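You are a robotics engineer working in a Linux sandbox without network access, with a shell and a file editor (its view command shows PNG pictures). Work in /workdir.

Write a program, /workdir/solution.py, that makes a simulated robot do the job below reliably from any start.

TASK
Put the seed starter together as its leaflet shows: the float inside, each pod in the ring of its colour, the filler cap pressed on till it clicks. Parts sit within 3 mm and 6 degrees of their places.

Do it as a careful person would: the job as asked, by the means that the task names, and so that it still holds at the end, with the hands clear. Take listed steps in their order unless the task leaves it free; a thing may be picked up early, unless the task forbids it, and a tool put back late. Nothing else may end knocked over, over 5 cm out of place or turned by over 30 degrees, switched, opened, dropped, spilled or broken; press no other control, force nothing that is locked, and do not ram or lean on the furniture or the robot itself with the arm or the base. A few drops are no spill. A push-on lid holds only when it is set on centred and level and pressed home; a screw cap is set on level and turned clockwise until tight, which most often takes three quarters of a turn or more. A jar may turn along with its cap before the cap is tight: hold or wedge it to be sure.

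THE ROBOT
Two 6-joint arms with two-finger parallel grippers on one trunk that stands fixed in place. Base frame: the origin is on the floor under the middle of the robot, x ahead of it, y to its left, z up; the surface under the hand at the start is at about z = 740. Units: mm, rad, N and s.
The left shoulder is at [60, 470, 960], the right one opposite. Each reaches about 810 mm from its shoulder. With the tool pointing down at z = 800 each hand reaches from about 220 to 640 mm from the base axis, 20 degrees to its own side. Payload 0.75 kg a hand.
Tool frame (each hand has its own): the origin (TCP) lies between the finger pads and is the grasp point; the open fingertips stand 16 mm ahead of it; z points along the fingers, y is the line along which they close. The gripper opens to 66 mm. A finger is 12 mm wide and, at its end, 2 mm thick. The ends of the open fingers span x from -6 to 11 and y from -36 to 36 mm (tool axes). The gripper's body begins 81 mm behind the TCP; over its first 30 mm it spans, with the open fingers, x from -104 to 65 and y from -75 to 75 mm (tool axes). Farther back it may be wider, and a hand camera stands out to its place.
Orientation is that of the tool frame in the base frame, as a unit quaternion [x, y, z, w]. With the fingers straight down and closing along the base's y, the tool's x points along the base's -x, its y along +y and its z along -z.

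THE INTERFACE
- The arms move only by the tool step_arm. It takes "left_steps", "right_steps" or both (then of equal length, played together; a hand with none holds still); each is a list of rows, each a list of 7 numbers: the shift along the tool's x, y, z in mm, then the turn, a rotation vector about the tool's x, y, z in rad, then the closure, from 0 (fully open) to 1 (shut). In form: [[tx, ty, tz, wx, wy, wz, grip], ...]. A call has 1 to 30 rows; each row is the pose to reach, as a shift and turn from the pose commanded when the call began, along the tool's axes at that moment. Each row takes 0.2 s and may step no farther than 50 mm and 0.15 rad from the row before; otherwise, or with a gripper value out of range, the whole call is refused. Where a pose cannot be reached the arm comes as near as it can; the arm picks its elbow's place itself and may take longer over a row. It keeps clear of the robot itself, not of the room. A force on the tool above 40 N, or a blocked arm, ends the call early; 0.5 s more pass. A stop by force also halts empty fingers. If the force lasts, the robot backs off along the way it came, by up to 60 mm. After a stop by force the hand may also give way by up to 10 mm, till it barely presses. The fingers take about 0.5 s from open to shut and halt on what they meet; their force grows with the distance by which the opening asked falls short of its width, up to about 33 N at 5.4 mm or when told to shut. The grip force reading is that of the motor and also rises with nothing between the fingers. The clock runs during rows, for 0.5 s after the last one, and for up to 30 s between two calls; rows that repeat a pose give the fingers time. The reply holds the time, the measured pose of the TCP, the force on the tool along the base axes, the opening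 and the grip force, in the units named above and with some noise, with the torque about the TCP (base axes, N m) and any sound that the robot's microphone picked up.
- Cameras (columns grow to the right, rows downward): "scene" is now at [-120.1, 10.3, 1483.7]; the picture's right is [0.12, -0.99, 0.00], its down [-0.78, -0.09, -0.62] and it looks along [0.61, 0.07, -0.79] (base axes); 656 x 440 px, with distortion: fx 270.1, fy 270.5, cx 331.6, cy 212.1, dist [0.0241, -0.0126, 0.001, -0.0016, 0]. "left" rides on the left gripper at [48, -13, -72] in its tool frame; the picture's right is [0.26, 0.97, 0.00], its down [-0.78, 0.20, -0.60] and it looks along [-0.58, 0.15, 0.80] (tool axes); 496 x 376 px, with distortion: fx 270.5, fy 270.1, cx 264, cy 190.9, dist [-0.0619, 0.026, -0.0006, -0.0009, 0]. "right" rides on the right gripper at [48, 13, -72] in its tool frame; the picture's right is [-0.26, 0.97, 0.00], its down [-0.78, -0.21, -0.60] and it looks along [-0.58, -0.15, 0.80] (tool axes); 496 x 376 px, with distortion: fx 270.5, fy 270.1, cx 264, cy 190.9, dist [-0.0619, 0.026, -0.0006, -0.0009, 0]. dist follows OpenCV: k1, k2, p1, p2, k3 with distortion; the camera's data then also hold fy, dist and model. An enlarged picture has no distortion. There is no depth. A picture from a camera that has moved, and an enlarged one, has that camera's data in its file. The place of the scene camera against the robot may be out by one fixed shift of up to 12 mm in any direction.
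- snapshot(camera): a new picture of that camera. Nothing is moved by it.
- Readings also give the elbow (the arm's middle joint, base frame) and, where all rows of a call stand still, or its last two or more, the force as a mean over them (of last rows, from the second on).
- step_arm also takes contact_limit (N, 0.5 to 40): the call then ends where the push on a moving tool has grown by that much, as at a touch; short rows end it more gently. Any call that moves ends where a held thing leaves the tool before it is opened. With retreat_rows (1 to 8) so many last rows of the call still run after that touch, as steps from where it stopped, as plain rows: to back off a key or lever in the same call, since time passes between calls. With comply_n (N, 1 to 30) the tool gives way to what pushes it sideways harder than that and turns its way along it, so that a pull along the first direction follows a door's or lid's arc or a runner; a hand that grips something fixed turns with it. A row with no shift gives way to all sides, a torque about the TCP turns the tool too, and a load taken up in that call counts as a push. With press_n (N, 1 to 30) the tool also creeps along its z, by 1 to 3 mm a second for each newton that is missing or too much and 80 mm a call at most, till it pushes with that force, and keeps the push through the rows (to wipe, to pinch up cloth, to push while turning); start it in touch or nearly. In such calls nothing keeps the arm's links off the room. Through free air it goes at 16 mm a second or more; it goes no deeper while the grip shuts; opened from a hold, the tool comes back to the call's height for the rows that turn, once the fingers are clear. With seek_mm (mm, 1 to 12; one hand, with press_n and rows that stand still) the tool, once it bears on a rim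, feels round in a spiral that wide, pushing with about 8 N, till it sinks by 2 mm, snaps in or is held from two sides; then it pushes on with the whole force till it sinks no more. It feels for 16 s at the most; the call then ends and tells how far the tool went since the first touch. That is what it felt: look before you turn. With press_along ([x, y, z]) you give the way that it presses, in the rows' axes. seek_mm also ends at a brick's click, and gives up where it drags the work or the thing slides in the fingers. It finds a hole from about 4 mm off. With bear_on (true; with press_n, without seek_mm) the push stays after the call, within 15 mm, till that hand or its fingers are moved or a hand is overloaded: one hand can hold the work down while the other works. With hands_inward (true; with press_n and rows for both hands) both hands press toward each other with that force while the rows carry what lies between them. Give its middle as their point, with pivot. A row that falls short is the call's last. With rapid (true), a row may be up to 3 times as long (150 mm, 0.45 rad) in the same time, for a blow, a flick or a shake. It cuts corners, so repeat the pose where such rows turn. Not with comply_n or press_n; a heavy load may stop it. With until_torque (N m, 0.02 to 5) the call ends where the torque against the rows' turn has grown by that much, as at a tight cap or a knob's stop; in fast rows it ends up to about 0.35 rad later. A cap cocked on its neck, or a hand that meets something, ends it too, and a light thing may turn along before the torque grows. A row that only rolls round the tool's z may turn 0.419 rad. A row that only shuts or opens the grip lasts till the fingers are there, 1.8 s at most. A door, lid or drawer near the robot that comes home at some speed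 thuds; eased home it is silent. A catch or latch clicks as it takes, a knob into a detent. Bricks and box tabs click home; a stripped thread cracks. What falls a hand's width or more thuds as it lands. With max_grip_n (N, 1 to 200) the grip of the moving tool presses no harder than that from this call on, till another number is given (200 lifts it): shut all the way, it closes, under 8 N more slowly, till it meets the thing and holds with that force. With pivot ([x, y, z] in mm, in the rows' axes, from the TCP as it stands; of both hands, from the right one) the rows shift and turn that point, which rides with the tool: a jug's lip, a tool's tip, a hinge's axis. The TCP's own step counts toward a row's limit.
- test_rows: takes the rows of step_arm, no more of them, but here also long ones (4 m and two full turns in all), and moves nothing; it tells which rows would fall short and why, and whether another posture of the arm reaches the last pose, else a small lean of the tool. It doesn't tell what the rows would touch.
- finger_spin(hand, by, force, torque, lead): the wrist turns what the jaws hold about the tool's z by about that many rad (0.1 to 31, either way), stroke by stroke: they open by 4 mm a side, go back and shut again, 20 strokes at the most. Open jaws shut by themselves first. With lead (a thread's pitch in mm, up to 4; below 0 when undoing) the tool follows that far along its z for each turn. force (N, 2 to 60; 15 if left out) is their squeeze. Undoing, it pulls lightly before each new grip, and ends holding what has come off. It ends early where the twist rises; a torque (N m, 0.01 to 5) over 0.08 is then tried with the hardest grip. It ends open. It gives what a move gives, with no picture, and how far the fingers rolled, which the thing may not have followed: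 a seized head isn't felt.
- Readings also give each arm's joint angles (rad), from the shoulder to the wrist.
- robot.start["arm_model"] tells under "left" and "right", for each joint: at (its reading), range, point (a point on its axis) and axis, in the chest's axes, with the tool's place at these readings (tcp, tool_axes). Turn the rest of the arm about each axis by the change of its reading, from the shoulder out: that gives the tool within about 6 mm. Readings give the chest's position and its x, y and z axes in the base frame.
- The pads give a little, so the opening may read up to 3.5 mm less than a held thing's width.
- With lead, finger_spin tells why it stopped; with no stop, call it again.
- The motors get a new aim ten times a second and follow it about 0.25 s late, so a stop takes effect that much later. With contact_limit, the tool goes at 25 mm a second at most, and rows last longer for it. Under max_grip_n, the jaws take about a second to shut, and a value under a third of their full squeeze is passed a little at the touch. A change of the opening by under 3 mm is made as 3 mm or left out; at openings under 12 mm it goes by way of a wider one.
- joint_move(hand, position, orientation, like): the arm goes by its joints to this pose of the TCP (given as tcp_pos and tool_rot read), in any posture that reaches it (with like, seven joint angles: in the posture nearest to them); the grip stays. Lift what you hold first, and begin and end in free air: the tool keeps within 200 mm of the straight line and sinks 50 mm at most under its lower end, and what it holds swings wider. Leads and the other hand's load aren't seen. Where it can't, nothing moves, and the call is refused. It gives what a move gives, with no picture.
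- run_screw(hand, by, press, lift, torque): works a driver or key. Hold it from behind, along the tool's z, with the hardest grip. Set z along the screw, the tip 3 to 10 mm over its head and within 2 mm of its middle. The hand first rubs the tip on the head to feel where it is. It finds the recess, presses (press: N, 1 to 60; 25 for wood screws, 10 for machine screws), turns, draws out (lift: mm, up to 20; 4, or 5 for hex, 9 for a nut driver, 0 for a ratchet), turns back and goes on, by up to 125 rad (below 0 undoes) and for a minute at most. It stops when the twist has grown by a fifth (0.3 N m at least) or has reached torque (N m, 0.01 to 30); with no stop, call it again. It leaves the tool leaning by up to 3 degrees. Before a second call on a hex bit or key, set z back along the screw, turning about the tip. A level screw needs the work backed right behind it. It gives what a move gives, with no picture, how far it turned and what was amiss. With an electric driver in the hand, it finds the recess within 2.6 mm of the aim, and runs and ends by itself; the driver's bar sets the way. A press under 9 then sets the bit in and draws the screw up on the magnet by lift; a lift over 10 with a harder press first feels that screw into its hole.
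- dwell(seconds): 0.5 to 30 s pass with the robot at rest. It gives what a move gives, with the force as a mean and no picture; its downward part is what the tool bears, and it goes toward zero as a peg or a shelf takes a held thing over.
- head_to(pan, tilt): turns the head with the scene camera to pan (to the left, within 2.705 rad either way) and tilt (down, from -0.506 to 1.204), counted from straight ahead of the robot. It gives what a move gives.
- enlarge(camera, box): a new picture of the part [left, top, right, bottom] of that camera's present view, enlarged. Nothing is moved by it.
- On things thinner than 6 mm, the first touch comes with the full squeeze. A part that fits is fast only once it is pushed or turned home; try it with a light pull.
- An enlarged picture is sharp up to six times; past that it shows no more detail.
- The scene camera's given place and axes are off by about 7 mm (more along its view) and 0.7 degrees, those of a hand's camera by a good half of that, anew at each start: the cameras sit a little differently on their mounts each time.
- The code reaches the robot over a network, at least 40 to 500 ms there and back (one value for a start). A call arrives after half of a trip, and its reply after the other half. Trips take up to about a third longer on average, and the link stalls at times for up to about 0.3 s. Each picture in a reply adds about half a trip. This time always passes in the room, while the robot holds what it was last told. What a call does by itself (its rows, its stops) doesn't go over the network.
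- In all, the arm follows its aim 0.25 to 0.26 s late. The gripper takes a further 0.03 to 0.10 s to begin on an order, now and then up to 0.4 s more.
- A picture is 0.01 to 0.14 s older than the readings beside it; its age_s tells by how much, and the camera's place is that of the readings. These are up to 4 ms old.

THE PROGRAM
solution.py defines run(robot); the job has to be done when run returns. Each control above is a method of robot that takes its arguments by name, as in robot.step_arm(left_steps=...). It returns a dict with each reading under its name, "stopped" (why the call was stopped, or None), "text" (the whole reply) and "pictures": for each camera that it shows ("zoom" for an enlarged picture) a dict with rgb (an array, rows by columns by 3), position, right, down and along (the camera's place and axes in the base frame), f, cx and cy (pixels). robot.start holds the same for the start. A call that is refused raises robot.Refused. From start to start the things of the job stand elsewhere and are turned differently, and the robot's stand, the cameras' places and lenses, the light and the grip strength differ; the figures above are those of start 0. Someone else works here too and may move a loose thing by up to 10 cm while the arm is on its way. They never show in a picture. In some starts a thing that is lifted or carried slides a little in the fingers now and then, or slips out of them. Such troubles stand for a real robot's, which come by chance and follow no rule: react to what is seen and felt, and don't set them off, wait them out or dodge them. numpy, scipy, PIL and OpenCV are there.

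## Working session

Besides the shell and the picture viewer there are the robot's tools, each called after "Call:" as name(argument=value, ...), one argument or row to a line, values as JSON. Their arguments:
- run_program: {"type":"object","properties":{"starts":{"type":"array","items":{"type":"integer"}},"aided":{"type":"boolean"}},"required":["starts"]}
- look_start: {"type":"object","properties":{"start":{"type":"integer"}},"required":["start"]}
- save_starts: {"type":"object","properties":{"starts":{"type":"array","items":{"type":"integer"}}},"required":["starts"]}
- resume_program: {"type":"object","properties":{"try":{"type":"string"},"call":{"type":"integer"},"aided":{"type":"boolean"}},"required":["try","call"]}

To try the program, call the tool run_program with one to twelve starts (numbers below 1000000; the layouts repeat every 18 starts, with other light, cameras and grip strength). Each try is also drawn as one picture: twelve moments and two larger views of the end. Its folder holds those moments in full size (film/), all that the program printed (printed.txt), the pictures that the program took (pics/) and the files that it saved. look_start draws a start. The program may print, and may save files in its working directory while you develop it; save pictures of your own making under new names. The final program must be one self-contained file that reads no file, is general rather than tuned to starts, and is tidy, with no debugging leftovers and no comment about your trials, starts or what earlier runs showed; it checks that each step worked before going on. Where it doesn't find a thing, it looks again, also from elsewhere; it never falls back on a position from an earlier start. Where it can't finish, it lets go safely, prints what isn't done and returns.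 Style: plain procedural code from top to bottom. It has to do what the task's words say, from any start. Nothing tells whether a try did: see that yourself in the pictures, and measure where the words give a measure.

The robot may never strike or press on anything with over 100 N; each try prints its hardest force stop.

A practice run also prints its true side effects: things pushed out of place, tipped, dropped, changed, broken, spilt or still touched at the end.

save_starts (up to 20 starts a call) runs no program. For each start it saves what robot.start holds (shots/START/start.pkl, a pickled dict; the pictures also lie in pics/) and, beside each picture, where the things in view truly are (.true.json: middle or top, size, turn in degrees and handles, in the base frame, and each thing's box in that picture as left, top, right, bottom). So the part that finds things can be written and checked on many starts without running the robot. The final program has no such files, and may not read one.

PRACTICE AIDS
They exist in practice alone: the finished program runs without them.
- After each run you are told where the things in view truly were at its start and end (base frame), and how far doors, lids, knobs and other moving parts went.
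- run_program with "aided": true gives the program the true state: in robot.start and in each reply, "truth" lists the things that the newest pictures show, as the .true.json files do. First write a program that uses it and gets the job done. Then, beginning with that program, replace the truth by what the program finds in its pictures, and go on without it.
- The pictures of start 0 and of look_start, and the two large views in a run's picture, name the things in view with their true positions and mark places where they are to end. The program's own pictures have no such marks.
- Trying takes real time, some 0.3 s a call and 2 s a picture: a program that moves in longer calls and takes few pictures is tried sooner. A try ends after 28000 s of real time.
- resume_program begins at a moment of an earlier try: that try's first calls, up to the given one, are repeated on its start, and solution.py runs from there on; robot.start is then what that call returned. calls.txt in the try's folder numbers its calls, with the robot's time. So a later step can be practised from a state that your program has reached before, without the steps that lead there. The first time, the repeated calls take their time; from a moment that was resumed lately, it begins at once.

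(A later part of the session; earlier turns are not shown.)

```bash
cd /workdir; cat src/30_vision.py src/40_parts.py
```

```text
# ---------------------------------------------------------------- solids and their visible edges


def solid(profile, at=(0, 0, 0), core=(0, 0), rim=None, lines=None, hides=True, fine=False):
    """A profile [(r, z), ...], material on its left, swept round a rectangle of half sizes core.

    rim is the colour by which its outline is known; lines gives {corner: (colour, side)} for edges
    within the outline, where side is 1 if that colour lies before the corner and -1 if after it.
    A fine solid is looked for only in close pictures."""
    profile = np.array(profile, float)
    low, size = profile[:, 1].min(), np.array([profile[:, 0].max(), np.ptp(profile[:, 1])])
    section = np.zeros((int(size[1] * 4) + 1, int(size[0] * 4) + 1), np.uint8)
    cv2.fillPoly(section, [np.round((profile - (0, low)) * 4).astype(np.int32)], 1)
    return dict(profile=profile, frame=pose(at), core=np.array(core, float), rim=rim, lines=lines or {},
                hides=hides, fine=fine, section=section, low=low,
                box=np.array([[*(-size[0] - np.array(core)), low], [*(size[0] + np.array(core)), low + size[1]]]))


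def wire(start, end, out, colour):
    """A single straight edge, with colour on the side away from out."""
    ends = np.array([start, end], float)
    return dict(ends=ends, out=np.array(out, float), colour=colour, frame=pose(), hides=False, fine=False,
                box=np.sort(ends, axis=0))


def inside(part, points):
    """Which of the points (in the solid's frame) lie in its material."""
    r = np.hypot(*np.maximum(np.abs(points[:, :2]) - part["core"], 0).T)
    column, row = np.round(r * 4).astype(int), np.round((points[:, 2] - part["low"]) * 4).astype(int)
    near = (row >= 0) & (row < part["section"].shape[0]) & (column < part["section"].shape[1])
    near[near] = part["section"][row[near], column[near]] > 0
    return near


def outline(core, radius, spacing):
    """Points round a core rectangle, with their outward directions."""
    count = max(2, int(np.ceil(radius * np.pi / 2 / spacing)))
    bases, directions = [], []
    corners = core * np.array([[1, 1], [-1, 1], [-1, -1], [1, -1], [1, 1]])
    for k in range(4):
        turn = (k + (np.arange(count) + 0.5) / count) * np.pi / 2
        length = int(round(norm(corners[k + 1] - corners[k]) / spacing))
        along = (np.arange(length)[:, None] + 0.5) / max(length, 1)
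        bases += [np.tile(corners[k], (count, 1)), corners[k] + along * (corners[k + 1] - corners[k])]
        turn = np.r_[turn, np.full(length, (k + 1) * np.pi / 2)]
        directions.append(np.c_[np.cos(turn), np.sin(turn)])
    return np.vstack(bases), np.vstack(directions)


def solid_edges(part, eye, spacing):
    """The edges of a solid as seen from eye: a list of (points, tangents, outward ways, colour, is outline)."""
    if "ends" in part:
        start, end = part["ends"]
        count = int(norm(end - start) / spacing) + 1
        return [(start + (np.arange(count)[:, None] + 0.5) / count * (end - start),
                 np.tile(unit(end - start), (count, 1)), np.tile(part["out"], (count, 1)), part["colour"], False)]
    profile, found = part["profile"], []
    step = unit(np.diff(profile, axis=0))
    normal = np.c_[step[:, 1], -step[:, 0]]
    for i in range(len(profile)):
        line = part["lines"].get(i)
        if profile[i, 0] + part["core"].max() < 1 or not (line or part["rim"]):
            continue
        before, after = max(i - 1, 0), min(i, len(step) - 1)
        base, way = outline(part["core"], profile[i, 0], spacing)
        points = np.c_[base + way * profile[i, 0], np.full(len(way), profile[i, 1])]
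        tangents = np.c_[-way[:, 1], way[:, 0], np.zeros(len(way))]
        faces = [np.c_[way * normal[k, 0], np.full(len(way), normal[k, 1])] for k in (before, after)]
        seen = [np.sum(face * unit(eye - points), axis=1) for face in faces]
        if part["rim"] and step[before, 0] * step[after, 1] - step[before, 1] * step[after, 0] > 0:
            keep = seen[0] * seen[1] < 0
            found.append((points[keep], tangents[keep], (faces[0] + faces[1])[keep], part["rim"], True))
        if line:
            keep = (seen[0] > 0.03) & (seen[1] > 0.03) if line[0] == "any" or before == after \
                else seen[0 if line[1] > 0 else 1] > 0.03
            k = before if line[1] > 0 else after
            out = np.c_[way * step[k, 0], np.full(len(way), step[k, 1])] * line[1]
            found.append((points[keep], tangents[keep], out[keep], line[0], False))
    for k in range(len(step) if part["rim"] else 0):
        if normal[k, 0] < 0.2:
            continue
        length = norm(profile[k + 1] - profile[k])
        count = int(round(length / spacing))
        run = profile[k] + (np.arange(count)[:, None] + 0.5) / max(count, 1) * (profile[k + 1] - profile[k])
        for corner in np.unique(part["core"] * np.array([[1, 1], [-1, 1], [-1, -1], [1, -1]]) + 0.0, axis=0):
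            to_eye = eye[:2] - corner
            c = (profile[k, 0] - normal[k, 1] * (eye[2] - profile[k, 1]) / normal[k, 0]) / (norm(to_eye) + 1e-9)
            for turn in (np.arctan2(to_eye[1], to_eye[0]) + np.array([-1, 1]) * np.arccos(c)) if abs(c) < 1 else []:
                way = np.array([np.cos(turn), np.sin(turn)])
                if count and np.all(way * corner >= 0):
                    found.append((np.c_[corner + run[:, :1] * way, run[:, 1]],
                                  np.tile(np.r_[way * step[k, 0], step[k, 1]], (count, 1)),
                                  np.tile(np.r_[way * normal[k, 0], normal[k, 1]], (count, 1)), part["rim"], True))
    return found


def crossed(points, ways, things):
    """Which rays from the points, along the ways given with their lengths, pass through the things."""
    lengths, ways = np.linalg.norm(ways, axis=1), unit(ways)
    blocked = np.zeros(len(points), bool)
    for shape, T in things if len(points) else []:
        for part in [part for part in shape if part["hides"]]:
            back = inv(T @ part["frame"])
            start, way = apply(back, points), ways @ back[:3, :3].T
            ends = (part["box"][:, None] - start) / np.where(np.abs(way) < 1e-9, 1e-9, way)
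            first = np.maximum(ends.min(axis=0).max(axis=1), 3.5)
            last = np.minimum(ends.max(axis=0).min(axis=1), lengths)
            hit = np.flatnonzero((last > first) & ~blocked)
            if len(hit):
                count = int(min((last - first)[hit].max() / 1.2, 150)) + 2
                t = first[hit, None] + (last - first)[hit, None] * np.linspace(0, 1, count)
                probes = start[hit, None] + t[..., None] * way[hit, None]
                depth = inside(part, probes.reshape(-1, 3)).reshape(len(hit), count)
                blocked[hit] = depth.any(axis=1)
    return blocked


# ---------------------------------------------------------------- pictures

GAMMA = 1.6
FAINT = ("pale", "faint")  # edges that many a light leaves unseen; they count less


def make_view(picture):
    """A picture with its camera's pose as given."""
    u, _, v = np.linalg.svd(np.array([picture["right"], picture["down"], picture["along"]], float).T)
    return dict(image=cv2.GaussianBlur(picture["rgb"].astype(np.float32), (0, 0), 0.7),
                T=pose(picture["position"], u @ v), f=np.array([picture["f"], picture.get("fy", picture["f"])]),
                centre=np.array([picture["cx"], picture["cy"]]), dist=picture.get("dist", [0] * 5), cover=None)


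def to_pixels(view, points):
    """Pixels of points given in the camera's frame."""
    x, y = (points[..., :2] / np.maximum(points[..., 2:], 1)).T
    k1, k2, p1, p2 = view["dist"][:4]
    r = np.minimum(x * x + y * y, 2.5)
    gain = 1 + k1 * r + k2 * r * r
    return np.array([x * gain + 2 * p1 * x * y + p2 * (r + 2 * x * x),
                     y * gain + 2 * p2 * x * y + p1 * (r + 2 * y * y)]).T * view["f"] + view["centre"]


def project(view, points):
    return to_pixels(view, apply(inv(view["T"]), points))


def on_plane(view, pixel, z):
    """Where the ray through a pixel meets the level z."""
    target = np.r_[(np.asarray(pixel) - view["centre"]) / view["f"], 1] * 100
    ray = target.copy()
    for _ in range(4):
        ray[:2] -= (to_pixels(view, ray) - pixel) / view["f"] * 100
    ray = view["T"][:3, :3] @ ray
    return view["T"][:3, 3] + ray * (z - view["T"][2, 3]) / ray[2]


def sample(image, pixels):
    flat = pixels.reshape(len(pixels), -1, 2).astype(np.float32)
    got = cv2.remap(image, flat[..., 0], flat[..., 1], cv2.INTER_LINEAR, borderMode=cv2.BORDER_REPLICATE)
    return got.reshape(pixels.shape[:-1] + image.shape[2:])


def likeness(rgb, colour):
    """How much pixels look like a colour; a clear edge is a step of about 1."""
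    r, g, b = np.moveaxis(rgb, -1, 0) / (rgb.max(axis=-1) + 15)
    if colour == "red":
        value = (r - g - 1.3 * np.abs(g - b)) / 0.45
    elif colour == "yellow":
        value = (g - b - 1.1 * np.maximum(r - g, 1.5 * (g - r)) - 0.05) / 0.22
    elif colour == "blue":
        value = (b - np.maximum(g, r) - 0.02) / 0.18
    elif colour == "teal":
        value = (np.minimum(g, b) - r - 1.5 * np.maximum(b - g, 0) - 0.03) / 0.3
    elif colour == "orange":
        value = np.minimum((r - g - 0.2) / 0.22, (g - b - 0.04) / 0.1)
    elif colour == "pale":
        return np.minimum(g - r, 0.05) / 0.3 + np.log(rgb[..., 1] + 15) / 1.5
    else:
        value = np.log(rgb.mean(axis=-1) + 15) / 0.7
        return -value if colour == "dark" else value
    return np.clip(value, 0, 1)


def edges_in_view(view, group, T, others=(), pitch=4.0):
    """The unhidden edge points of a group [(shape, pose), ...] that stands at T, in the group's frame, with
    their tangents, outward ways and colours."""
    eye, to_camera = apply(inv(T), view["T"][:3, 3]), inv(view["T"]) @ T
    height, width = view["image"].shape[:2]
    found = [(np.zeros((0, 3)),) * 3 + (np.zeros(0, "U8"),)]
    for shape, place in group:
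        for part in shape:
            frame = place @ part["frame"]
            middle = apply(to_camera @ frame, part["box"].mean(axis=0))
            size = norm(np.ptp(part["box"], axis=0)) / 2
            off = np.abs(to_pixels(view, middle) - (width / 2, height / 2)) - (width / 2, height / 2)
            if middle[2] < -size or (middle[2] > size and off.max() > 1.5 * size * view["f"][0] / (middle[2] - size)):
                continue
            spacing = pitch * max(norm(middle), 50) / view["f"][0]
            if part["fine"] and spacing > 0.8 * pitch:
                continue
            pieces = [(apply(frame, points), tangents @ frame[:3, :3].T, outs @ frame[:3, :3].T,
                       np.full(len(points), colour, "U8"), np.full(len(points), is_rim and colour != "any"))
                      for points, tangents, outs, colour, is_rim in solid_edges(part, apply(inv(frame), eye), spacing)]
            if pieces:
                points, tangents, outs, colours, rims = [np.concatenate(column) for column in zip(*pieces)]
                beside = (points + 0.6 * unit(outs))[rims]
                rims[rims] = crossed(beside, beside - eye, [(shape, place)])
                found.append((points[~rims], tangents[~rims], outs[~rims], colours[~rims]))
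    points, tangents, outs, colours = [np.concatenate(column) for column in zip(*found)]
    local = apply(to_camera, points)
    pixels = to_pixels(view, local)
    keep = (local[:, 2] > 20) & np.all((pixels > 4) & (pixels < (width - 5, height - 5)), axis=1)
    if view["cover"] is not None:
        keep[keep] = view["cover"][pixels[keep, 1].astype(int), pixels[keep, 0].astype(int)] == 0
    beside = (points + 0.6 * unit(outs))[keep]
    keep[keep] = ~crossed(beside, eye - beside, [*group, *[(shape, inv(T) @ place) for shape, place in others]])
    return points[keep], tangents[keep], outs[keep], colours[keep]


def edge_pixels(view, T, edges):
    """Pixels and outward picture normals of edge points."""
    points, tangents, outs, _ = edges
    relative = inv(view["T"]) @ T
    pixels, ahead, out = [to_pixels(view, apply(relative, points + d)) for d in (0, 0.2 * tangents, 0.2 * outs)]
    normals = unit(ahead - pixels)[:, ::-1] * (1, -1)
    return pixels, normals * np.where(np.sum(normals * (out - pixels), axis=1) < 0, -1, 1)[:, None]


def contrast(inner, outer, colours):
    """How much the colours on two sides look like the expected edge, from 0 to 1."""
    change = np.linalg.norm(inner - outer, axis=-1) / (0.2 * (inner + outer).mean(axis=-1) + 12)
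    strength = change / (change + 0.6)
    for colour in set(colours) - {"any"}:
        pick = colours == colour
        drop = likeness(inner[pick], colour) - likeness(outer[pick], colour)
        strength[pick] *= np.clip(drop * 3, 0, 1)
    return strength


def best_shift(view, T, edges, reach):
    """The shift in the picture, up to reach pixels, that lays the edges best on what is seen."""
    pick = np.unique(np.linspace(0, len(edges[0]) - 1, 160).astype(int))
    edges = [column[pick] for column in edges]
    pixels, normals = edge_pixels(view, T, edges)
    best = np.zeros(2)
    while True:
        pace = max(reach / 12, 1.0)
        grid = np.arange(-reach, reach + 0.01, pace)
        shifts = best + np.stack(np.meshgrid(grid, grid), axis=-1).reshape(-1, 2)
        image = cv2.GaussianBlur(view["image"], (0, 0), pace / 2) if pace > 1.5 else view["image"]
        places, side = pixels[:, None] + shifts, normals[:, None] * max(1.3, 0.8 * pace)
        score = contrast(sample(image, places - side), sample(image, places + side), edges[3]).mean(axis=0)
        best = shifts[np.argmax(score * (1 - 0.1 * np.sum((shifts - best) ** 2, axis=1) / reach ** 2))]
        if pace <= 2:
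            return best
        reach = 1.5 * pace


def match_edges(view, pixels, normals, colours, spread):
    """For each edge point the offset along its normal to the likeliest seen edge, and that edge's strength."""
    steps = np.arange(-np.ceil(2.5 * spread) - 3, np.ceil(2.5 * spread) + 3.1, 0.5)
    along = normals[:, ::-1] * (1, -1)
    line = pixels[:, None] + steps[:, None] * normals[:, None]
    rgb = sum(sample(view["image"], line + k * along[:, None]) for k in (-1.3, 0, 1.3)) / 3
    linear = (rgb / 255) ** GAMMA
    slope = np.linalg.norm(linear[:, 2:] - linear[:, :-2], axis=-1)
    left, middle, right = slope[:, 1:-3], slope[:, 2:-2], slope[:, 3:-1]
    strength = contrast(rgb[:, :-6], rgb[:, 6:], colours) * ((middle >= left) & (middle > right))
    offsets = steps[3:-3] + 0.25 * (right - left) / np.maximum(2 * middle - left - right, 1e-6)
    best = np.arange(len(pixels)), np.argmax(strength * np.exp(-0.5 * (steps[3:-3] / (1.5 * spread)) ** 2), axis=1)
    return np.clip(offsets[best], steps[0], steps[-1]), strength[best]


def edge_terms(view, T, edges, spread):
    """Offsets of the seen edges, their strength, and how a step of the thing's pose moves them."""
    pixels, normals = edge_pixels(view, T, edges)
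    offsets, strength = match_edges(view, pixels, normals, edges[3], spread)
    world = apply(T, edges[0])
    slope = np.stack([np.sum((project(view, world + 0.1 * e) - pixels) * normals, axis=1) / 0.1 for e in np.eye(3)], 1)
    return offsets, strength, np.c_[slope, np.cross(world - T[:3, 3], slope)]


def belief_of(sigma, frame, centre):
    """The weight of a step about centre, for a pose that is sure to sigma (3 x mm, 3 x degrees) in a frame."""
    effect = np.eye(6)
    effect[:3, 3:] = np.cross(np.eye(3), frame[:3, 3] - centre[:3, 3]).T
    effect = np.kron(np.eye(2), frame[:3, :3].T) @ effect / (np.array(sigma, float) * DEGREES)[:, None]
    return effect.T @ effect


def adjust(sights, centre, beliefs, steps, spreads):
    """Finds the steps about centre, one for each belief, that lay all sights on their edges at once.

    A sight is (view, group in centre's frame, things in the way, sign of each step for that group, and how many
    pixels off its edges may be).
    Gives the steps, their joint weight, and for each sight the share and count of agreeing edge points."""
    belief = sure = block_diag(*beliefs)
    steps = np.array(steps, float)
    for turn, spread in enumerate(spreads):
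        poses = [nudged(centre, np.dot(signs, steps)) for *_, signs, _ in sights]
        if turn in (0, 2):
            edges = [edges_in_view(view, group, T, others) for (view, group, others, *_), T in zip(sights, poses)]
        terms = []
        for (view, *_, signs, widest), T, seen in zip(sights, poses, edges):
            reach = min(spread, widest)
            offsets, strength, moves = edge_terms(view, T, seen, reach) if len(seen[0]) > 3 else \
                (np.zeros(0), np.zeros(0), np.zeros((0, 6)))
            worth = np.where(np.isin(seen[3][:len(offsets)], FAINT), 0.3, 1)
            terms.append((offsets, strength, np.kron(signs, moves), np.full(len(offsets), reach), worth))
        offsets, strength, moves, reach, _ = [np.concatenate(column) for column in zip(*terms)]
        trust = np.concatenate([worth * 120 / max(worth.sum(), 60) for *_, worth in terms])
        step = np.zeros(steps.size)
        for _ in range(4):
            w = trust * np.minimum(strength / 0.4, 1) ** 2 / (1 + ((offsets - moves @ step) / (0.8 * reach)) ** 2) ** 2
            sure = moves.T @ (moves * w[:, None]) + belief
            step = np.linalg.solve(sure, moves.T @ (w * offsets) - belief @ steps.ravel())
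        steps += step.reshape(-1, 6)
    scores = []
    for offsets, strength, moves, reach, worth in terms:
        agree = (np.abs(offsets - moves @ step) < 1.2 * reach) * np.minimum(2 * (strength / 0.4) ** 2, 1)
        part = agree * worth / max(worth.sum(), 1)
        scores.append(dict(share=part.sum(), count=int(agree.sum()), strength=part @ strength, visible=len(agree)))
    return steps, sure, scores


def fit(view, group, T, sigma, others=(), search=0.0, spreads=(4, 2.5, 1.5, 1, 1)):
    """Lays a group on its edges in a view. sigma (3 x mm, 3 x degrees) is how sure its pose is beforehand,
    search how far off (mm) it may be. Gives the pose, and the share and count of agreeing edge points."""
    belief, step = belief_of(sigma, pose(T[:3, 3]), T), np.zeros(6)
    edges = edges_in_view(view, group, T, others) if search else [()]
    if len(edges[0]) > 11:
        world = apply(T, edges[0])
        shift = best_shift(view, T, edges, search * view["f"][0] / norm(world.mean(axis=0) - view["T"][:3, 3]))
        pixels = project(view, world)
        moves = np.stack([(project(view, apply(nudged(T, 1e-3 * e), edges[0])) - pixels).ravel() * 1e3
                          for e in np.eye(6)], axis=1) / np.sqrt(len(pixels))
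        wanted = np.tile(shift, len(pixels)) / np.sqrt(len(pixels))
        step = np.linalg.solve(moves.T @ moves + belief, moves.T @ wanted)
    steps, sure, scores = adjust([(view, group, others, [1], np.inf)], T, [belief], [step], spreads)
    return dict(scores[0], T=nudged(T, steps[0]), sure=sure)



# ---------------------------------------------------------------- the parts (origin under the middle, x to the back)

TABLE = 740.0
COLOURS = ("red", "yellow", "blue")
RINGS = [(x, y) for x in (42, -42) for y in (103, 37, -29)]
TRAY_HOLES = [(x, y) for x in (34, -34) for y in (95, 27, -41)]


def block(x, half, z, corner, bevel, rim=None, lines=None, hides=True):
    """A box with rounded upright corners and bevelled edges."""
    profile = [(0, z[0]), (corner - bevel, z[0]), (corner, z[0] + bevel), (corner, z[1] - bevel),
               (corner - bevel, z[1]), (0, z[1])]
    return solid(profile, (x, 0, 0), (half[0] - corner, half[1] - corner), rim, lines, hides=hides)


def dark_patch(x, half, z):
    return solid([(0.2, z), (0.01, z)], (x, 0, 0.05), half, lines={1: ("light", 1)}, hides=False)


def shape_of(kind, colour=None, seated=False):
    if kind == "tank":
        wall = [(0, 0), (8.5, 0), (8.5, 84.5), (8, 85), (5.5, 85), (5.5, 4), (0, 4)]
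        ledge = [(0, 70), (0.1, 70), (0.1, 75.3), (0, 75.3)]
        guide = [(15.2, 4), (19.6, 4), (19.6, 23.6), (15.2, 23.6), (15.2, 4)]
        return [solid(wall, core=(76.5, 136.5), lines={3: ("light", -1), 4: ("faint", 1)}),
                *[solid(ledge, (x, 0, 0), (2.9, 132), lines={2: ("faint", -1)}) for x in (-79, 79)],
                solid(guide, (40, -100, 0), lines={2: ("light", -1), 3: ("light", 1)}),
                block(104, (19.5, 23.5), (0, 74.5), 3, 0.5, lines={4: ("light", -1)}),
                dark_patch(104, (8.7, 11.5), 74.5)]
    if kind == "deck":
        rings = [solid([(26.4, 6), (21.4, 6)], (x, y, 0.25), lines={0: (c, -1), 1: not seated and (c, 1)}, hides=False)
                 for (x, y), c in zip(RINGS, colour or ["light"] * 6)]
        return [block(0, (80, 140), (0, 6), 6, 0.6, None if seated else "dark"), block(0, (6, 25), (6, 28), 2, 1),
                solid([(12, 6), (15.7, 6), (15.7, 16.6), (12, 16.6), (12, 6)], (-36, -100, 0))] + rings
    if kind == "lamp":
        return [block(0, (25.2, 120), (0, 21), 5.5, 1.8, "light"), block(55, (40, 14), (2.5, 21), 5.5, 1.8, "light"),
                block(104, (17.3, 18.2), (0, 26), 5.5, 0.8, "light"), dark_patch(0, (6.1, 100.3), 21),
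                dark_patch(104, (5.2, 8.2), 26)]
    if kind == "tray":
        return [block(0, (60.3, 130.3), (0, 24), 10, 0.8, lines={4: ("any", -1)})]
    if kind == "post":
        tenon = [(0, 180), (1.55, 180), (1.55, 203), (0.05, 206), (0, 206)]
        return [block(0, (8, 11), (0, 180), 0.3, 0.1, "any", {3: ("any", 1)}),
                solid(tenon, core=(3.5, 6.5), rim="any", lines={2: ("any", 1), 3: ("any", 1)})]
    if kind == "pod":  # once it is seated, its outline is lost against the ring
        body = [(0, 0), (14.2, 0), (18.7, 45.6), (22, 45.6), (22, 59), (18.2, 59), (18.2, 63), (16.5, 66), (15, 66), (0, 66)]
        return [solid(body, rim=None if seated else colour, lines={8: ("light" if seated else colour, 1)}),
                solid(body, lines={4: ("any", 1), 7: ("any", 1)}, hides=False, fine=True)]
    if kind == "dome":
        return [solid([(0, 2.7), (21.4, 2.7), (21.4, 21), (14, 30), (0, 30)], rim="pale"),
                solid([(0, 0), (21.4, 0), (21.4, 2.7), (0, 2.7)], rim="any", lines={2: ("dark", 1)}, fine=True)]
    if kind == "cap":
        body = [(0, 0), (20.1, 0), (20.1, 15.2), (18.4, 18), (0, 18)]
        return [solid(body, rim="teal"), solid(body, lines={2: ("any", 1), 3: ("any", 1)}, hides=False, fine=True)]
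    return [solid([(0, 0), (12.5, 0), (14, 1.5), (14, 25), (12.8, 26.5), (6, 26.5), (6, 94), (3, 100), (0, 100)],
                  rim="orange")]


# Rough bodies for keeping clear: (x, y, half length in x, in y, corner radius, bottom, top).
BULK = {
    "tank": [(0, 0, 85, 145, 8, 0, 24), (104, 0, 20, 24, 3, 0, 75), *[(x, 0, 3, 145, 0, 24, 85) for x in (-82, 82)],
             *[(0, y, 85, 3, 0, 24, 85) for y in (-142, 142)]],
    "deck": [(0, 0, 80, 140, 6, 0, 6), (0, 0, 6, 25, 2, 6, 28), (-36, -100, 16, 16, 16, 6, 17)],
    "lamp": [(0, 0, 25, 120, 5, 0, 21), (55, 0, 40, 14, 5, 2, 21), (104, 0, 18, 18, 5, 0, 26)],
    "tray": [(0, 0, 60, 130, 10, 0, 24)],
    "post": [(0, 0, 8, 11, 0, 0, 206)],
    "pod": [(0, 0, 17, 17, 17, 0, 46), (0, 0, 22, 22, 22, 46, 59), (0, 0, 17, 17, 17, 59, 77)],
    "dome": [(0, 0, 21.5, 21.5, 21.5, 0, 20), (0, 0, 17, 17, 17, 20, 31)],
    "cap": [(0, 0, 20, 20, 20, 0, 18)],
    "float": [(0, 0, 14, 14, 14, 0, 27), (0, 0, 6, 6, 6, 27, 100)],
}


def finger_edges(gap):
    """The edges of both fingers that their camera sees, in the tool's frame."""
    edges = []
    for side in (-1, 1):
        front, back, root, knuckle = np.array([(9.3, 0.5, 17.7), (-0.85, 0, 17.1), (-20.2, 5.3, -36.6),
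                                               (17.5, 18.9, -24.5)]) * (1, side, 1) + (0, side * gap / 2, 0)
        edges += [wire(front, back, (0, -side, 1), "dark"), wire(back, root, (-1, -side, 0), "dark"),
                  wire(front, knuckle, (1, side, 1), "dark")]
    return edges


def gripper_pieces(gap):
    """Corners of the convex pieces of a gripper in the tool's frame: two fingers, then the body."""
    finger = np.array([(10, 0, 17.7), (-1.5, 0, 17.7), (10, 2.5, 16), (-1.5, 2.5, 16), (-25, 6, -50), (-22, 26, -50),
                       (20, 24, -35), (15, 6, -37), (24, 26, -47), (24, 7, -56), (24, 28, -56)], float)
    fingers = [finger * (1, side, 1) + (0, side * gap / 2, 0) for side in (-1, 1)]
    box = np.array([(x, y, z) for x in (0, 1) for y in (0, 1) for z in (0, 1)])
    return fingers + [low + box * np.subtract(high, low) for low, high in
                      [((-28, -gap / 2 - 30, -85), (28, gap / 2 + 30, -50)), ((-104, -75, -111), (65, 75, -81)),
                       ((30, -28, -100), (68, 28, -64)), ((-45, -45, -230), (45, 45, -111))]]
```

```bash
cd /workdir; cat src/50_views.py src/60_world.py
```

```text
# ---------------------------------------------------------------- taking pictures

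SCENE = {}
PARK = np.array([0, 0.1, 1.5, 0, 1.45, 0])


def cover_arms(view, own=None):
    """Marks what the grippers and arms hide."""
    cover = np.zeros(view["image"].shape[:2], np.uint8)
    cube = np.array([(x, y, z) for x in (-1, 1) for y in (-1, 1) for z in (-1, 1)])
    for hand in HANDS:
        held = ARM[hand]["held"]
        gap = ARM[hand]["how"]["width"] if held else ARM[hand]["gap"]
        pieces = [apply(tool(hand), piece) for piece in gripper_pieces(gap)[:2 if hand == own else None]]
        if own is None:
            q = ARM[hand]["q"]
            links = [SHOULDER[hand], SHOULDER[hand] + rz(q[0]) @ ry(q[1]) @ UPPER_ARM, apply(tool(hand), (0, 0, -HAND))]
            pieces += [np.vstack([a + 35 * cube, b + 35 * cube]) for a, b in zip(links, links[1:])]
        for piece in pieces:
            local = apply(inv(view["T"]), piece)
            if local[:, 2].min() > 3:
                pixels = to_pixels(view, local)
                cv2.fillConvexPoly(cover, cv2.convexHull(np.round(pixels).astype(np.int32)), 1)
    view["cover"] = cv2.dilate(cover, np.ones((7, 7), np.uint8))
    return view


def scene_box(robot, centre, width):
    """An enlarged picture of the scene camera, round a pixel of its whole picture."""
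    size = np.array(SCENE["whole"]["image"].shape[1::-1])
    half = size * np.clip(width / size[0], 1 / 6, 1) / 2
    centre = np.clip(centre, half, size - half)
    box = [int(value) for value in (*(centre - half), *(centre + half))]
    view = make_view(robot.enlarge(camera="scene", box=box)["pictures"]["zoom"])
    view["T"] = SCENE["fix"] @ view["T"]
    return cover_arms(view)


def zoom(robot, point, span=300):
    """An enlarged picture of the scene camera, span mm wide, round a point."""
    whole = SCENE["whole"]
    return scene_box(robot, project(whole, point), span * whole["f"][0] / apply(inv(whole["T"]), point)[2])


def overview(robot):
    """The whole table from enlarged pictures, redrawn as if the scene camera looked straight down."""
    whole = SCENE["whole"]
    eye = whole["T"][:3, 3]
    view = dict(T=pose(eye, [[0, -1, 0], [-1, 0, 0], [0, 0, -1]]), f=np.full(2, eye[2] - TABLE), dist=[0] * 5,
                centre=np.array([680 - eye[1], 980 - eye[0]]))
    x, y = np.meshgrid(980 - np.arange(800.0), 680 - np.arange(1360.0), indexing="ij")
    ground = np.stack([x, y, np.full(x.shape, TABLE)], axis=-1)
    image, hidden = np.zeros(x.shape + (3,), np.float32), np.ones(x.shape, np.uint8)
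    best = np.zeros(x.shape)
    corners = project(whole, [(190, 560, TABLE), (190, -560, TABLE), (980, 0, TABLE)])
    low, high = corners.min(axis=0), corners.max(axis=0)
    for row, count in ((0.26, 3), (0.74, 3)):
        for column in (np.arange(count) + 0.5) / count:
            tile = scene_box(robot, low + (high - low) * (column, row), 1.08 * (high - low)[0] / count)
            pixels = project(tile, ground.reshape(-1, 3)).reshape(x.shape + (2,))
            margin = np.minimum(pixels, np.array(tile["image"].shape[1::-1]) - 1 - pixels).min(axis=-1)
            better = margin > best
            image[better] = sample(tile["image"], pixels)[better]
            hidden[better] = sample(tile["cover"], pixels)[better]
            best = np.maximum(best, margin)
    return dict(view, image=image, cover=hidden)


def hand_view(robot, hand):
    view = make_view(robot.snapshot(camera=hand)["pictures"][hand])
    view["T"] = tool(hand) @ ARM[hand]["mount"]
    return cover_arms(view, hand)


def find_mount(robot, hand):
    """Finds how the hand's camera sits on the gripper, from the edges of the open fingers. The lightest of all
    pictures so far is kept for each pixel, so that only the fingers stay dark."""
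    view = make_view(robot.snapshot(camera=hand)["pictures"][hand])
    view["image"] = ARM[hand]["backdrop"] = np.maximum(view["image"], ARM[hand]["backdrop"])
    view["T"] = inv(ARM[hand]["read"]) @ view["T"]
    fingers = [(finger_edges(ARM[hand]["gap"]), pose())]
    edges = edges_in_view(view, fingers, pose(), pitch=10)
    _, normals = edge_pixels(view, pose(), edges)
    shifts = np.stack(np.meshgrid(*[np.arange(-16, 17, 2.0)] * 3), axis=-1).reshape(-1, 1, 3)
    pixels = project(view, (edges[0] + shifts).reshape(-1, 3)).reshape(len(shifts), -1, 2)
    light = np.clip(cv2.GaussianBlur(view["image"].max(axis=-1), (0, 0), 1.5), 30, 130) / 100
    score = (sample(light, pixels + 4 * normals) - sample(light, pixels - 4 * normals)).mean(axis=1)
    best = max((fit(view, fingers, pose(shift[0]), [5, 5, 5, 0.4, 0.4, 0.4], spreads=(6, 4, 3, 2, 1, 1))
                for shift in shifts[np.argsort(-score)[:8]]), key=lambda found: found["share"])
    ARM[hand]["mount"] = inv(best["T"]) @ view["T"]
    note("mount", hand, best["share"], best["strength"], difference(best["T"], pose()) / DEGREES)  #D
    return best["share"] > 0.95


def go_to_joints(robot, hand, stations):
    """Goes through the given joint angles at travelling speed."""
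    stations = np.array([ARM[hand]["q"], *stations])
    fine = np.vstack([np.linspace(a, b, 12)[:-1] for a, b in zip(stations, stations[1:])] + [stations[-1]])
    tips = np.array([forward(hand, q)[:3, 3] for q in fine])
    rows = np.maximum(np.linalg.norm(np.diff(tips, axis=0), axis=1) / 34,
                      np.abs(np.diff(fine, axis=0) / [1, 1, 1, 1.3, 1.3, 1.3]).max(axis=1) / 0.075)
    rows = np.r_[0, np.cumsum(rows + 1e-6)]
    marks = eased(int(rows[-1]) + 2) * rows[-1]
    follow(robot, hand, np.stack([np.interp(marks, rows, column) for column in fine.T], axis=1))


def begin(robot):
    """Opens the hands, parks the arms, points the head and gets to know the hands' cameras."""
    for hand in HANDS:
        ARM[hand] = dict(errors=np.zeros(18), spread=np.diag(ERRORS ** 2), base=pose(), tip=pose(), shift=np.zeros(3),
                         twist=np.eye(3), lag=JOINT_LAG.copy(), held=None, backdrop=0, clicked=False, sightings=0)
        ARM[hand]["seen at"] = pose()
    take_in(robot.start)
    for hand, inward in zip(HANDS, (-1, 1)):
        take_command(robot, hand)
        set_jaws(robot, hand, 66)
        find_mount(robot, hand)
        for turn in (0, 0.3, 0.6):
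            go_to_joints(robot, hand, [PARK + (inward * turn, 0, 0, 0, 0, 0)])
            if find_mount(robot, hand):
                break
        if turn:
            go_to_joints(robot, hand, [PARK])
    take_in(robot.head_to(pan=0, tilt=0.85))
    SCENE.update(whole=make_view(robot.snapshot(camera="scene")["pictures"]["scene"]), fix=pose())

# ---------------------------------------------------------------- where the things are

THINGS = []
KIT = [("tank", None), ("deck", None), ("tray", None), ("post", None), ("lamp", None), ("float", None), ("cap", None),
       *[("pod", colour) for colour in COLOURS * 2], *[("dome", None)] * 6]
ROUND = ("float", "cap", "pod", "dome")
SEEN = dict(tank=0.5, deck=0.55, lamp=0.55, tray=0.7, post=0.68, float=0.55, cap=0.55, pod=0.5, dome=0.55)
STANDING = [10, 10, 0.7, 0.4, 0.4, 4]
LOOSE = [8, 8, 8, 10, 10, 10]
WIDE = (8, 5, 3, 2, 1.5, 1, 1)


def one(kind):
    return next(thing for thing in THINGS if thing["kind"] == kind)


def name_of(thing):
    return f"{thing['colour']} pod" if thing["kind"] == "pod" else thing["kind"]


def known(*but):
    return [thing for thing in THINGS if thing["T"] is not None and not any(thing is other for other in but)]


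def shapes(things, frame=np.eye(4)):
    return [(thing["shape"], inv(frame) @ thing["T"]) for thing in things]


def load_of(base):
    """A thing with all that sits in or on it."""
    return [base] + [part for thing in THINGS if thing["on"] is base for part in load_of(thing)]


def assembly():
    return load_of(one("tank"))


def places(thing):
    """The free places of a part in the seed starter: (the thing that takes it, its pose there)."""
    kind, tank, deck, post = thing["kind"], one("tank"), one("deck"), one("post")
    spots = []
    if kind in ("float", "deck", "post"):
        spots = [(tank, {"float": (40, -100, 8), "deck": (0, 0, 77), "post": (104, 0, 40)}[kind])]
    elif kind == "cap" and deck["on"]:
        spots = [(deck, (-36, -100, 6.3))]
    elif kind == "pod" and deck["on"]:
        spots = [(deck, (x, y, -39.6)) for (x, y), colour in zip(RINGS, deck["colour"]) if colour == thing["colour"]]
    elif kind == "dome":
        spots = [(pod, (0, 0, 59)) for pod in known() if pod["kind"] == "pod" and pod["on"]]
    elif kind == "lamp" and post["on"]:
        spots = [(post, (-104, 0, 180))]
    spots = [(base, base["T"] @ pose(spot)) for base, spot in spots]
    taken = [other["T"][:3, 3] for other in known(thing) if other["kind"] == kind]
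    return [(base, T) for base, T in spots if all(norm(T[:3, 3] - p) > 20 for p in taken)]


def distance(points, things):
    """The least distance of points from the rough bodies of things."""
    least = np.inf
    for thing in things:
        x, y, z = apply(inv(thing["T"]), points).T
        for cx, cy, hx, hy, r, low, high in BULK[thing["kind"]]:
            dx, dy = np.abs(x - cx) - hx + r, np.abs(y - cy) - hy + r
            side = np.hypot(np.maximum(dx, 0), np.maximum(dy, 0)) + np.minimum(np.maximum(dx, dy), 0) - r
            up = np.maximum(low - z, z - high)
            least = min(least, np.where((side > 0) & (up > 0), np.hypot(side, up), np.maximum(side, up)).min())
    return least


def skin(kind):
    """Points all over the rough body of a kind of thing."""
    points = []
    for x, y, hx, hy, r, low, high in BULK[kind]:
        base, way = outline(np.array([hx - r, hy - r], float), r, 12)
        for z in np.linspace(low, high, int((high - low) / 15) + 2):
            points += [np.c_[base + way * r + (x, y), np.full(len(way), z)], [(x, y, z)]]
        grid = np.mgrid[-1:1:(hx // 10 + 1) * 1j, -1:1:(hy // 10 + 1) * 1j].reshape(2, -1).T
        points.append(np.c_[grid * (hx - r, hy - r) + (x, y), np.full(len(grid), low)])
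    return np.vstack(points)


def edge_maps(view, colour):
    """Two maps at a third of the size that tell the direction of edges of a colour."""
    if colour not in view.setdefault("maps", {}):
        small = cv2.resize(view["image"], None, fx=1 / 3, fy=1 / 3, interpolation=cv2.INTER_AREA)
        value = np.log(small + 15) / 0.4 if colour == "any" else likeness(small, colour)[..., None]
        gy, gx = np.gradient(np.atleast_3d(cv2.GaussianBlur(value.astype(np.float32), (0, 0), 0.9)), axis=(0, 1))
        size = np.sqrt(np.mean(gx * gx + gy * gy, axis=-1)) + 0.05
        if colour == "any":
            view["maps"][colour] = [np.mean(m, axis=-1) / size ** 2 for m in (gx * gx - gy * gy, 2 * gx * gy)]
        else:
            view["maps"][colour] = [-g[..., 0] / size for g in (gx, gy)]
    return view["maps"][colour]


def likely_poses(view, shape, attitudes, cell, area=((200, 760), (-520, 560))):
    """Searches an overview for a shape in the given attitudes (poses over the origin). Best first."""
    found = []
    blank = dict(view, cover=None)
    counts = [max(1, round((high - low) / cell)) for low, high in area]
    half = np.array([(high - low) / count / 2 for (low, high), count in zip(area, counts)])
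    for index in np.ndindex(*counts):
        middle = np.array(area)[:, 0] + (2 * np.array(index) + 1) * half
        for attitude in attitudes:
            T = shifted(attitude, (*middle, 0))
            edges = edges_in_view(blank, [(shape, pose())], T)
            if len(edges[0]) < 12:
                continue
            pixels, normals = edge_pixels(view, T, edges)
            level = apply(T, edges[0])[:, 2].mean()
            scale = view["f"][0] / (view["T"][2, 3] - level) / 3
            reach = (half[::-1] * scale).astype(int) + 2
            spots = np.round((pixels - 1) / 3).astype(int)
            low, high = spots.min(axis=0), spots.max(axis=0) + 1
            score = 0
            for colour in set(edges[3]):
                pick = edges[3] == colour
                nx, ny = normals[pick].T
                weights = (nx * nx - ny * ny, 2 * nx * ny) if colour == "any" else (nx, ny)
                for image, weight in zip(edge_maps(view, colour), weights):
                    stamp = np.zeros((high - low)[::-1], np.float32)
                    np.add.at(stamp, tuple((spots[pick] - low).T[::-1]), weight / len(spots))
                    patch = cv2.getRectSubPix(image, tuple(map(int, high - low + 2 * reach)),
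                                              tuple(map(float, (low + high - 1) / 2)))
                    score = score + cv2.matchTemplate(patch, stamp, cv2.TM_CCORR)
            for row, column in np.argwhere((score >= cv2.dilate(score, np.ones((9, 9)))) & (score > 0.15)):
                found.append((score[row, column], shifted(T, np.r_[reach[::-1] - (row, column), 0] / scale)))
    return [T for _, T in sorted(found, key=lambda pair: -pair[0])]


def fit_thing(view, thing, T, sigma, search=0.0, **options):
    found = fit(view, [(thing["shape"], pose())], T, sigma, shapes(known(thing)), search, **options)
    found["good"] = found["share"] > SEEN[thing["kind"]] and found["count"] > 10
    return found


def claim(view, thing, guesses, sigma, search, tries=4, within=()):
    """Fits a thing at the first few guesses that no other thing fills, but for those that it sits within,
    and adopts the best fit if it is good."""
    results, tried, body = [], [], skin(thing["kind"])
    for T in guesses:
        if len(tried) < tries and all(norm(difference(T, other) / DEGREES) > 9 for other in tried) \
                and distance(apply(T, body), known(thing, *within)) > -9:
            tried.append(T)
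            results.append(fit_thing(view, thing, T, sigma, search, spreads=WIDE))
            if results[-1]["good"] and results[-1]["share"] > 0.85:
                break
    results = [found for found in results if found["good"]]
    if results:
        best = max(results, key=lambda found: found["strength"] * found["count"] ** 0.5)
        thing["T"] = best["T"]
        note("found", name_of(thing), best["T"][:3, 3], np.degrees(yaw_of(best["T"])), best["share"], best["count"], best["strength"])  #D
    return bool(results)


def read_rings(view):
    """Reads the colours of the deck's rings."""
    deck = one("deck")
    turn = np.linspace(0, 2 * np.pi, 40)
    circles = np.array([np.c_[x + 24 * np.cos(turn), y + 24 * np.sin(turn), np.full(40, 6)] for x, y in RINGS])
    rgb = sample(view["image"], project(view, apply(deck["T"], circles.reshape(-1, 3))).reshape(6, 40, 2))
    votes = np.array([likeness(rgb, colour).mean(axis=1) for colour in COLOURS * 2])
    deck["colour"] = [COLOURS[k % 3] for k in linear_sum_assignment(-votes.T)[1]]
    deck["shape"] = shape_of("deck", deck["colour"], bool(deck["on"]))
    note("rings", deck["colour"])  #D


def level_scene(robot, things):
    """Corrects the scene camera's given pose, so that things which stand on the table come out level on it."""
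    eye = SCENE["whole"]["T"][:3, 3]
    sure, pull = np.diag(1 / (np.array([7, 7, 8, 0.7, 0.7, 0.7]) * DEGREES) ** 2), np.zeros(6)
    for thing in things:
        view = zoom(robot, thing["T"][:3, 3] + (0, 0, 30), 380)
        found = fit_thing(view, thing, thing["T"], [9, 9, 9, 1, 1, 2], 6, spreads=WIDE)
        if found["good"]:
            thing["T"] = found["T"]
            effect = np.eye(6)
            effect[:3, 3:] = np.cross(np.eye(3), found["T"][:3, 3] - eye).T
            level = pose((*found["T"][:2, 3], TABLE), rz(yaw_of(found["T"])))
            weight = effect[2:5].T @ np.linalg.inv(np.linalg.inv(found["sure"])[2:5, 2:5])
            sure += weight @ effect[2:5]
            pull += weight @ difference(level, found["T"])[2:5]
    step = np.linalg.solve(sure, pull)
    SCENE["fix"] = nudged(pose(eye), step) @ pose(-eye)
    SCENE["whole"]["T"] = SCENE["fix"] @ SCENE["whole"]["T"]
    for thing in known():
        thing["T"] = SCENE["fix"] @ thing["T"]
    note("level", step / DEGREES)  #D


def upright(kind, z=TABLE, widest=48):
    return [pose((0, 0, z), rz(a)) for a in np.radians([0] if kind in ROUND else np.arange(-widest, widest + 1, 3))]


def seek(view, thing):
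    """Looks for a thing where it belongs, then in the tray, then anywhere on the table."""
    kind, tray = thing["kind"], one("tray")
    for base, place in places(thing) if thing["handled"] else []:
        if claim(view, thing, [place], [1.5, 1.5, 1, 1, 1, 1], 0, within=assembly()):
            thing["on"] = base
            return True
    if kind in ("pod", "post") and tray["T"] is not None:
        holes = [(x, y, 7) for x, y in TRAY_HOLES] if kind == "pod" else [(19.5, -105, 4)]
        if claim(view, thing, [tray["T"] @ pose(hole) for hole in holes], [3, 3, 1, 1, 1, 1], 4, 6, [tray]):
            return True
    for widest in (48, 180)[:1 if kind in ROUND else 2] if kind != "post" else []:
        guesses = likely_poses(view, thing["shape"], upright(kind, widest=widest), 240 if kind in ROUND else 1200)
        if claim(view, thing, guesses, STANDING if SCENE["level"] else [10, 10, 10, 1, 1, 4], 5, 6 if kind in ROUND else 20):
            return True
    return False


def first_survey(robot):
    """Finds the tank and the deck, levels the scene camera by them, and then finds the rest."""
    THINGS[:] = [dict(kind=kind, colour=colour, shape=shape_of(kind, colour), T=None, on=None, handled=False)
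                 for kind, colour in KIT]
    SCENE["level"] = False
    view = overview(robot)
    standing = [thing for thing in (one("tank"), one("deck")) if seek(view, thing) and not thing["on"]]
    eye = view["T"]
    level_scene(robot, standing)
    SCENE["level"] = True
    view["T"] = SCENE["fix"] @ eye
    if one("deck")["T"] is not None:
        read_rings(view)
    for thing in THINGS:
        if thing["T"] is None:
            seek(view, thing)
    return view



def move_along(things, motion):
    for thing in things:
        thing["T"] = motion @ thing["T"]


def refit_assembly(view, search):
    """Finds the tank, with what is in it, near its last place."""
    parts, T = assembly(), one("tank")["T"]
    group, others = shapes(parts, T), shapes(known(*parts))
    still = fit(view, group, T, [0.3, 0.3, 0.1, 0.05, 0.05, 0.1], others, spreads=(1,))
    moved = fit(view, group, T, [10, 10, 0.3, 0.1, 0.1, 4], others, search, WIDE)
    found = moved if moved["strength"] > 1.05 * still["strength"] else still
    note("assembly", difference(moved["T"], T) / DEGREES, still["share"], moved["share"], found is moved)  #D
    if found["share"] > 0.35:
        move_along(parts, found["T"] @ inv(T))
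    return found["share"] > 0.35


def seek_assembly(view):
    """Looks all over the table for the tank with what is in it."""
    parts, frame = assembly(), one("tank")["T"]
    group = shapes(parts, frame)
    whole = dict(one("tank"), shape=[dict(piece, frame=T @ piece["frame"]) for shape, T in group for piece in shape])
    for part in parts:
        part["T"] = None
    found = seek(view, whole)
    for part, (_, T) in zip(parts, group):
        part["T"] = whole["T"] @ T
    return found


def in_hands():
    return [ARM[hand]["held"] for hand in HANDS if ARM[hand]["held"]]


def survey(robot):
    """Checks that everything is where it was, and looks for what is not."""
    view = overview(robot)
    if not refit_assembly(view, 15) and not seek_assembly(view):
        raise Setback("the tank is not seen")
    note("  seated", [(t["kind"], *[fit_thing(view, t, t["T"], [1, 1, 0.5, 0.5, 0.5, 1])[k] for k in ("share", "visible")]) for t in assembly()[1:]])  #D
    for thing in known(*assembly(), *in_hands()):
        found = fit_thing(view, thing, thing["T"], [2, 2, 0.5, 0.5, 0.5, 1])
        if found["good"]:
            thing["T"] = found["T"]
        elif found["visible"] > 14:
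            note("lost", name_of(thing), found["share"])  #D
            thing["T"] = None
    for thing in THINGS:
        if thing["T"] is None:
            seek(view, thing)
```

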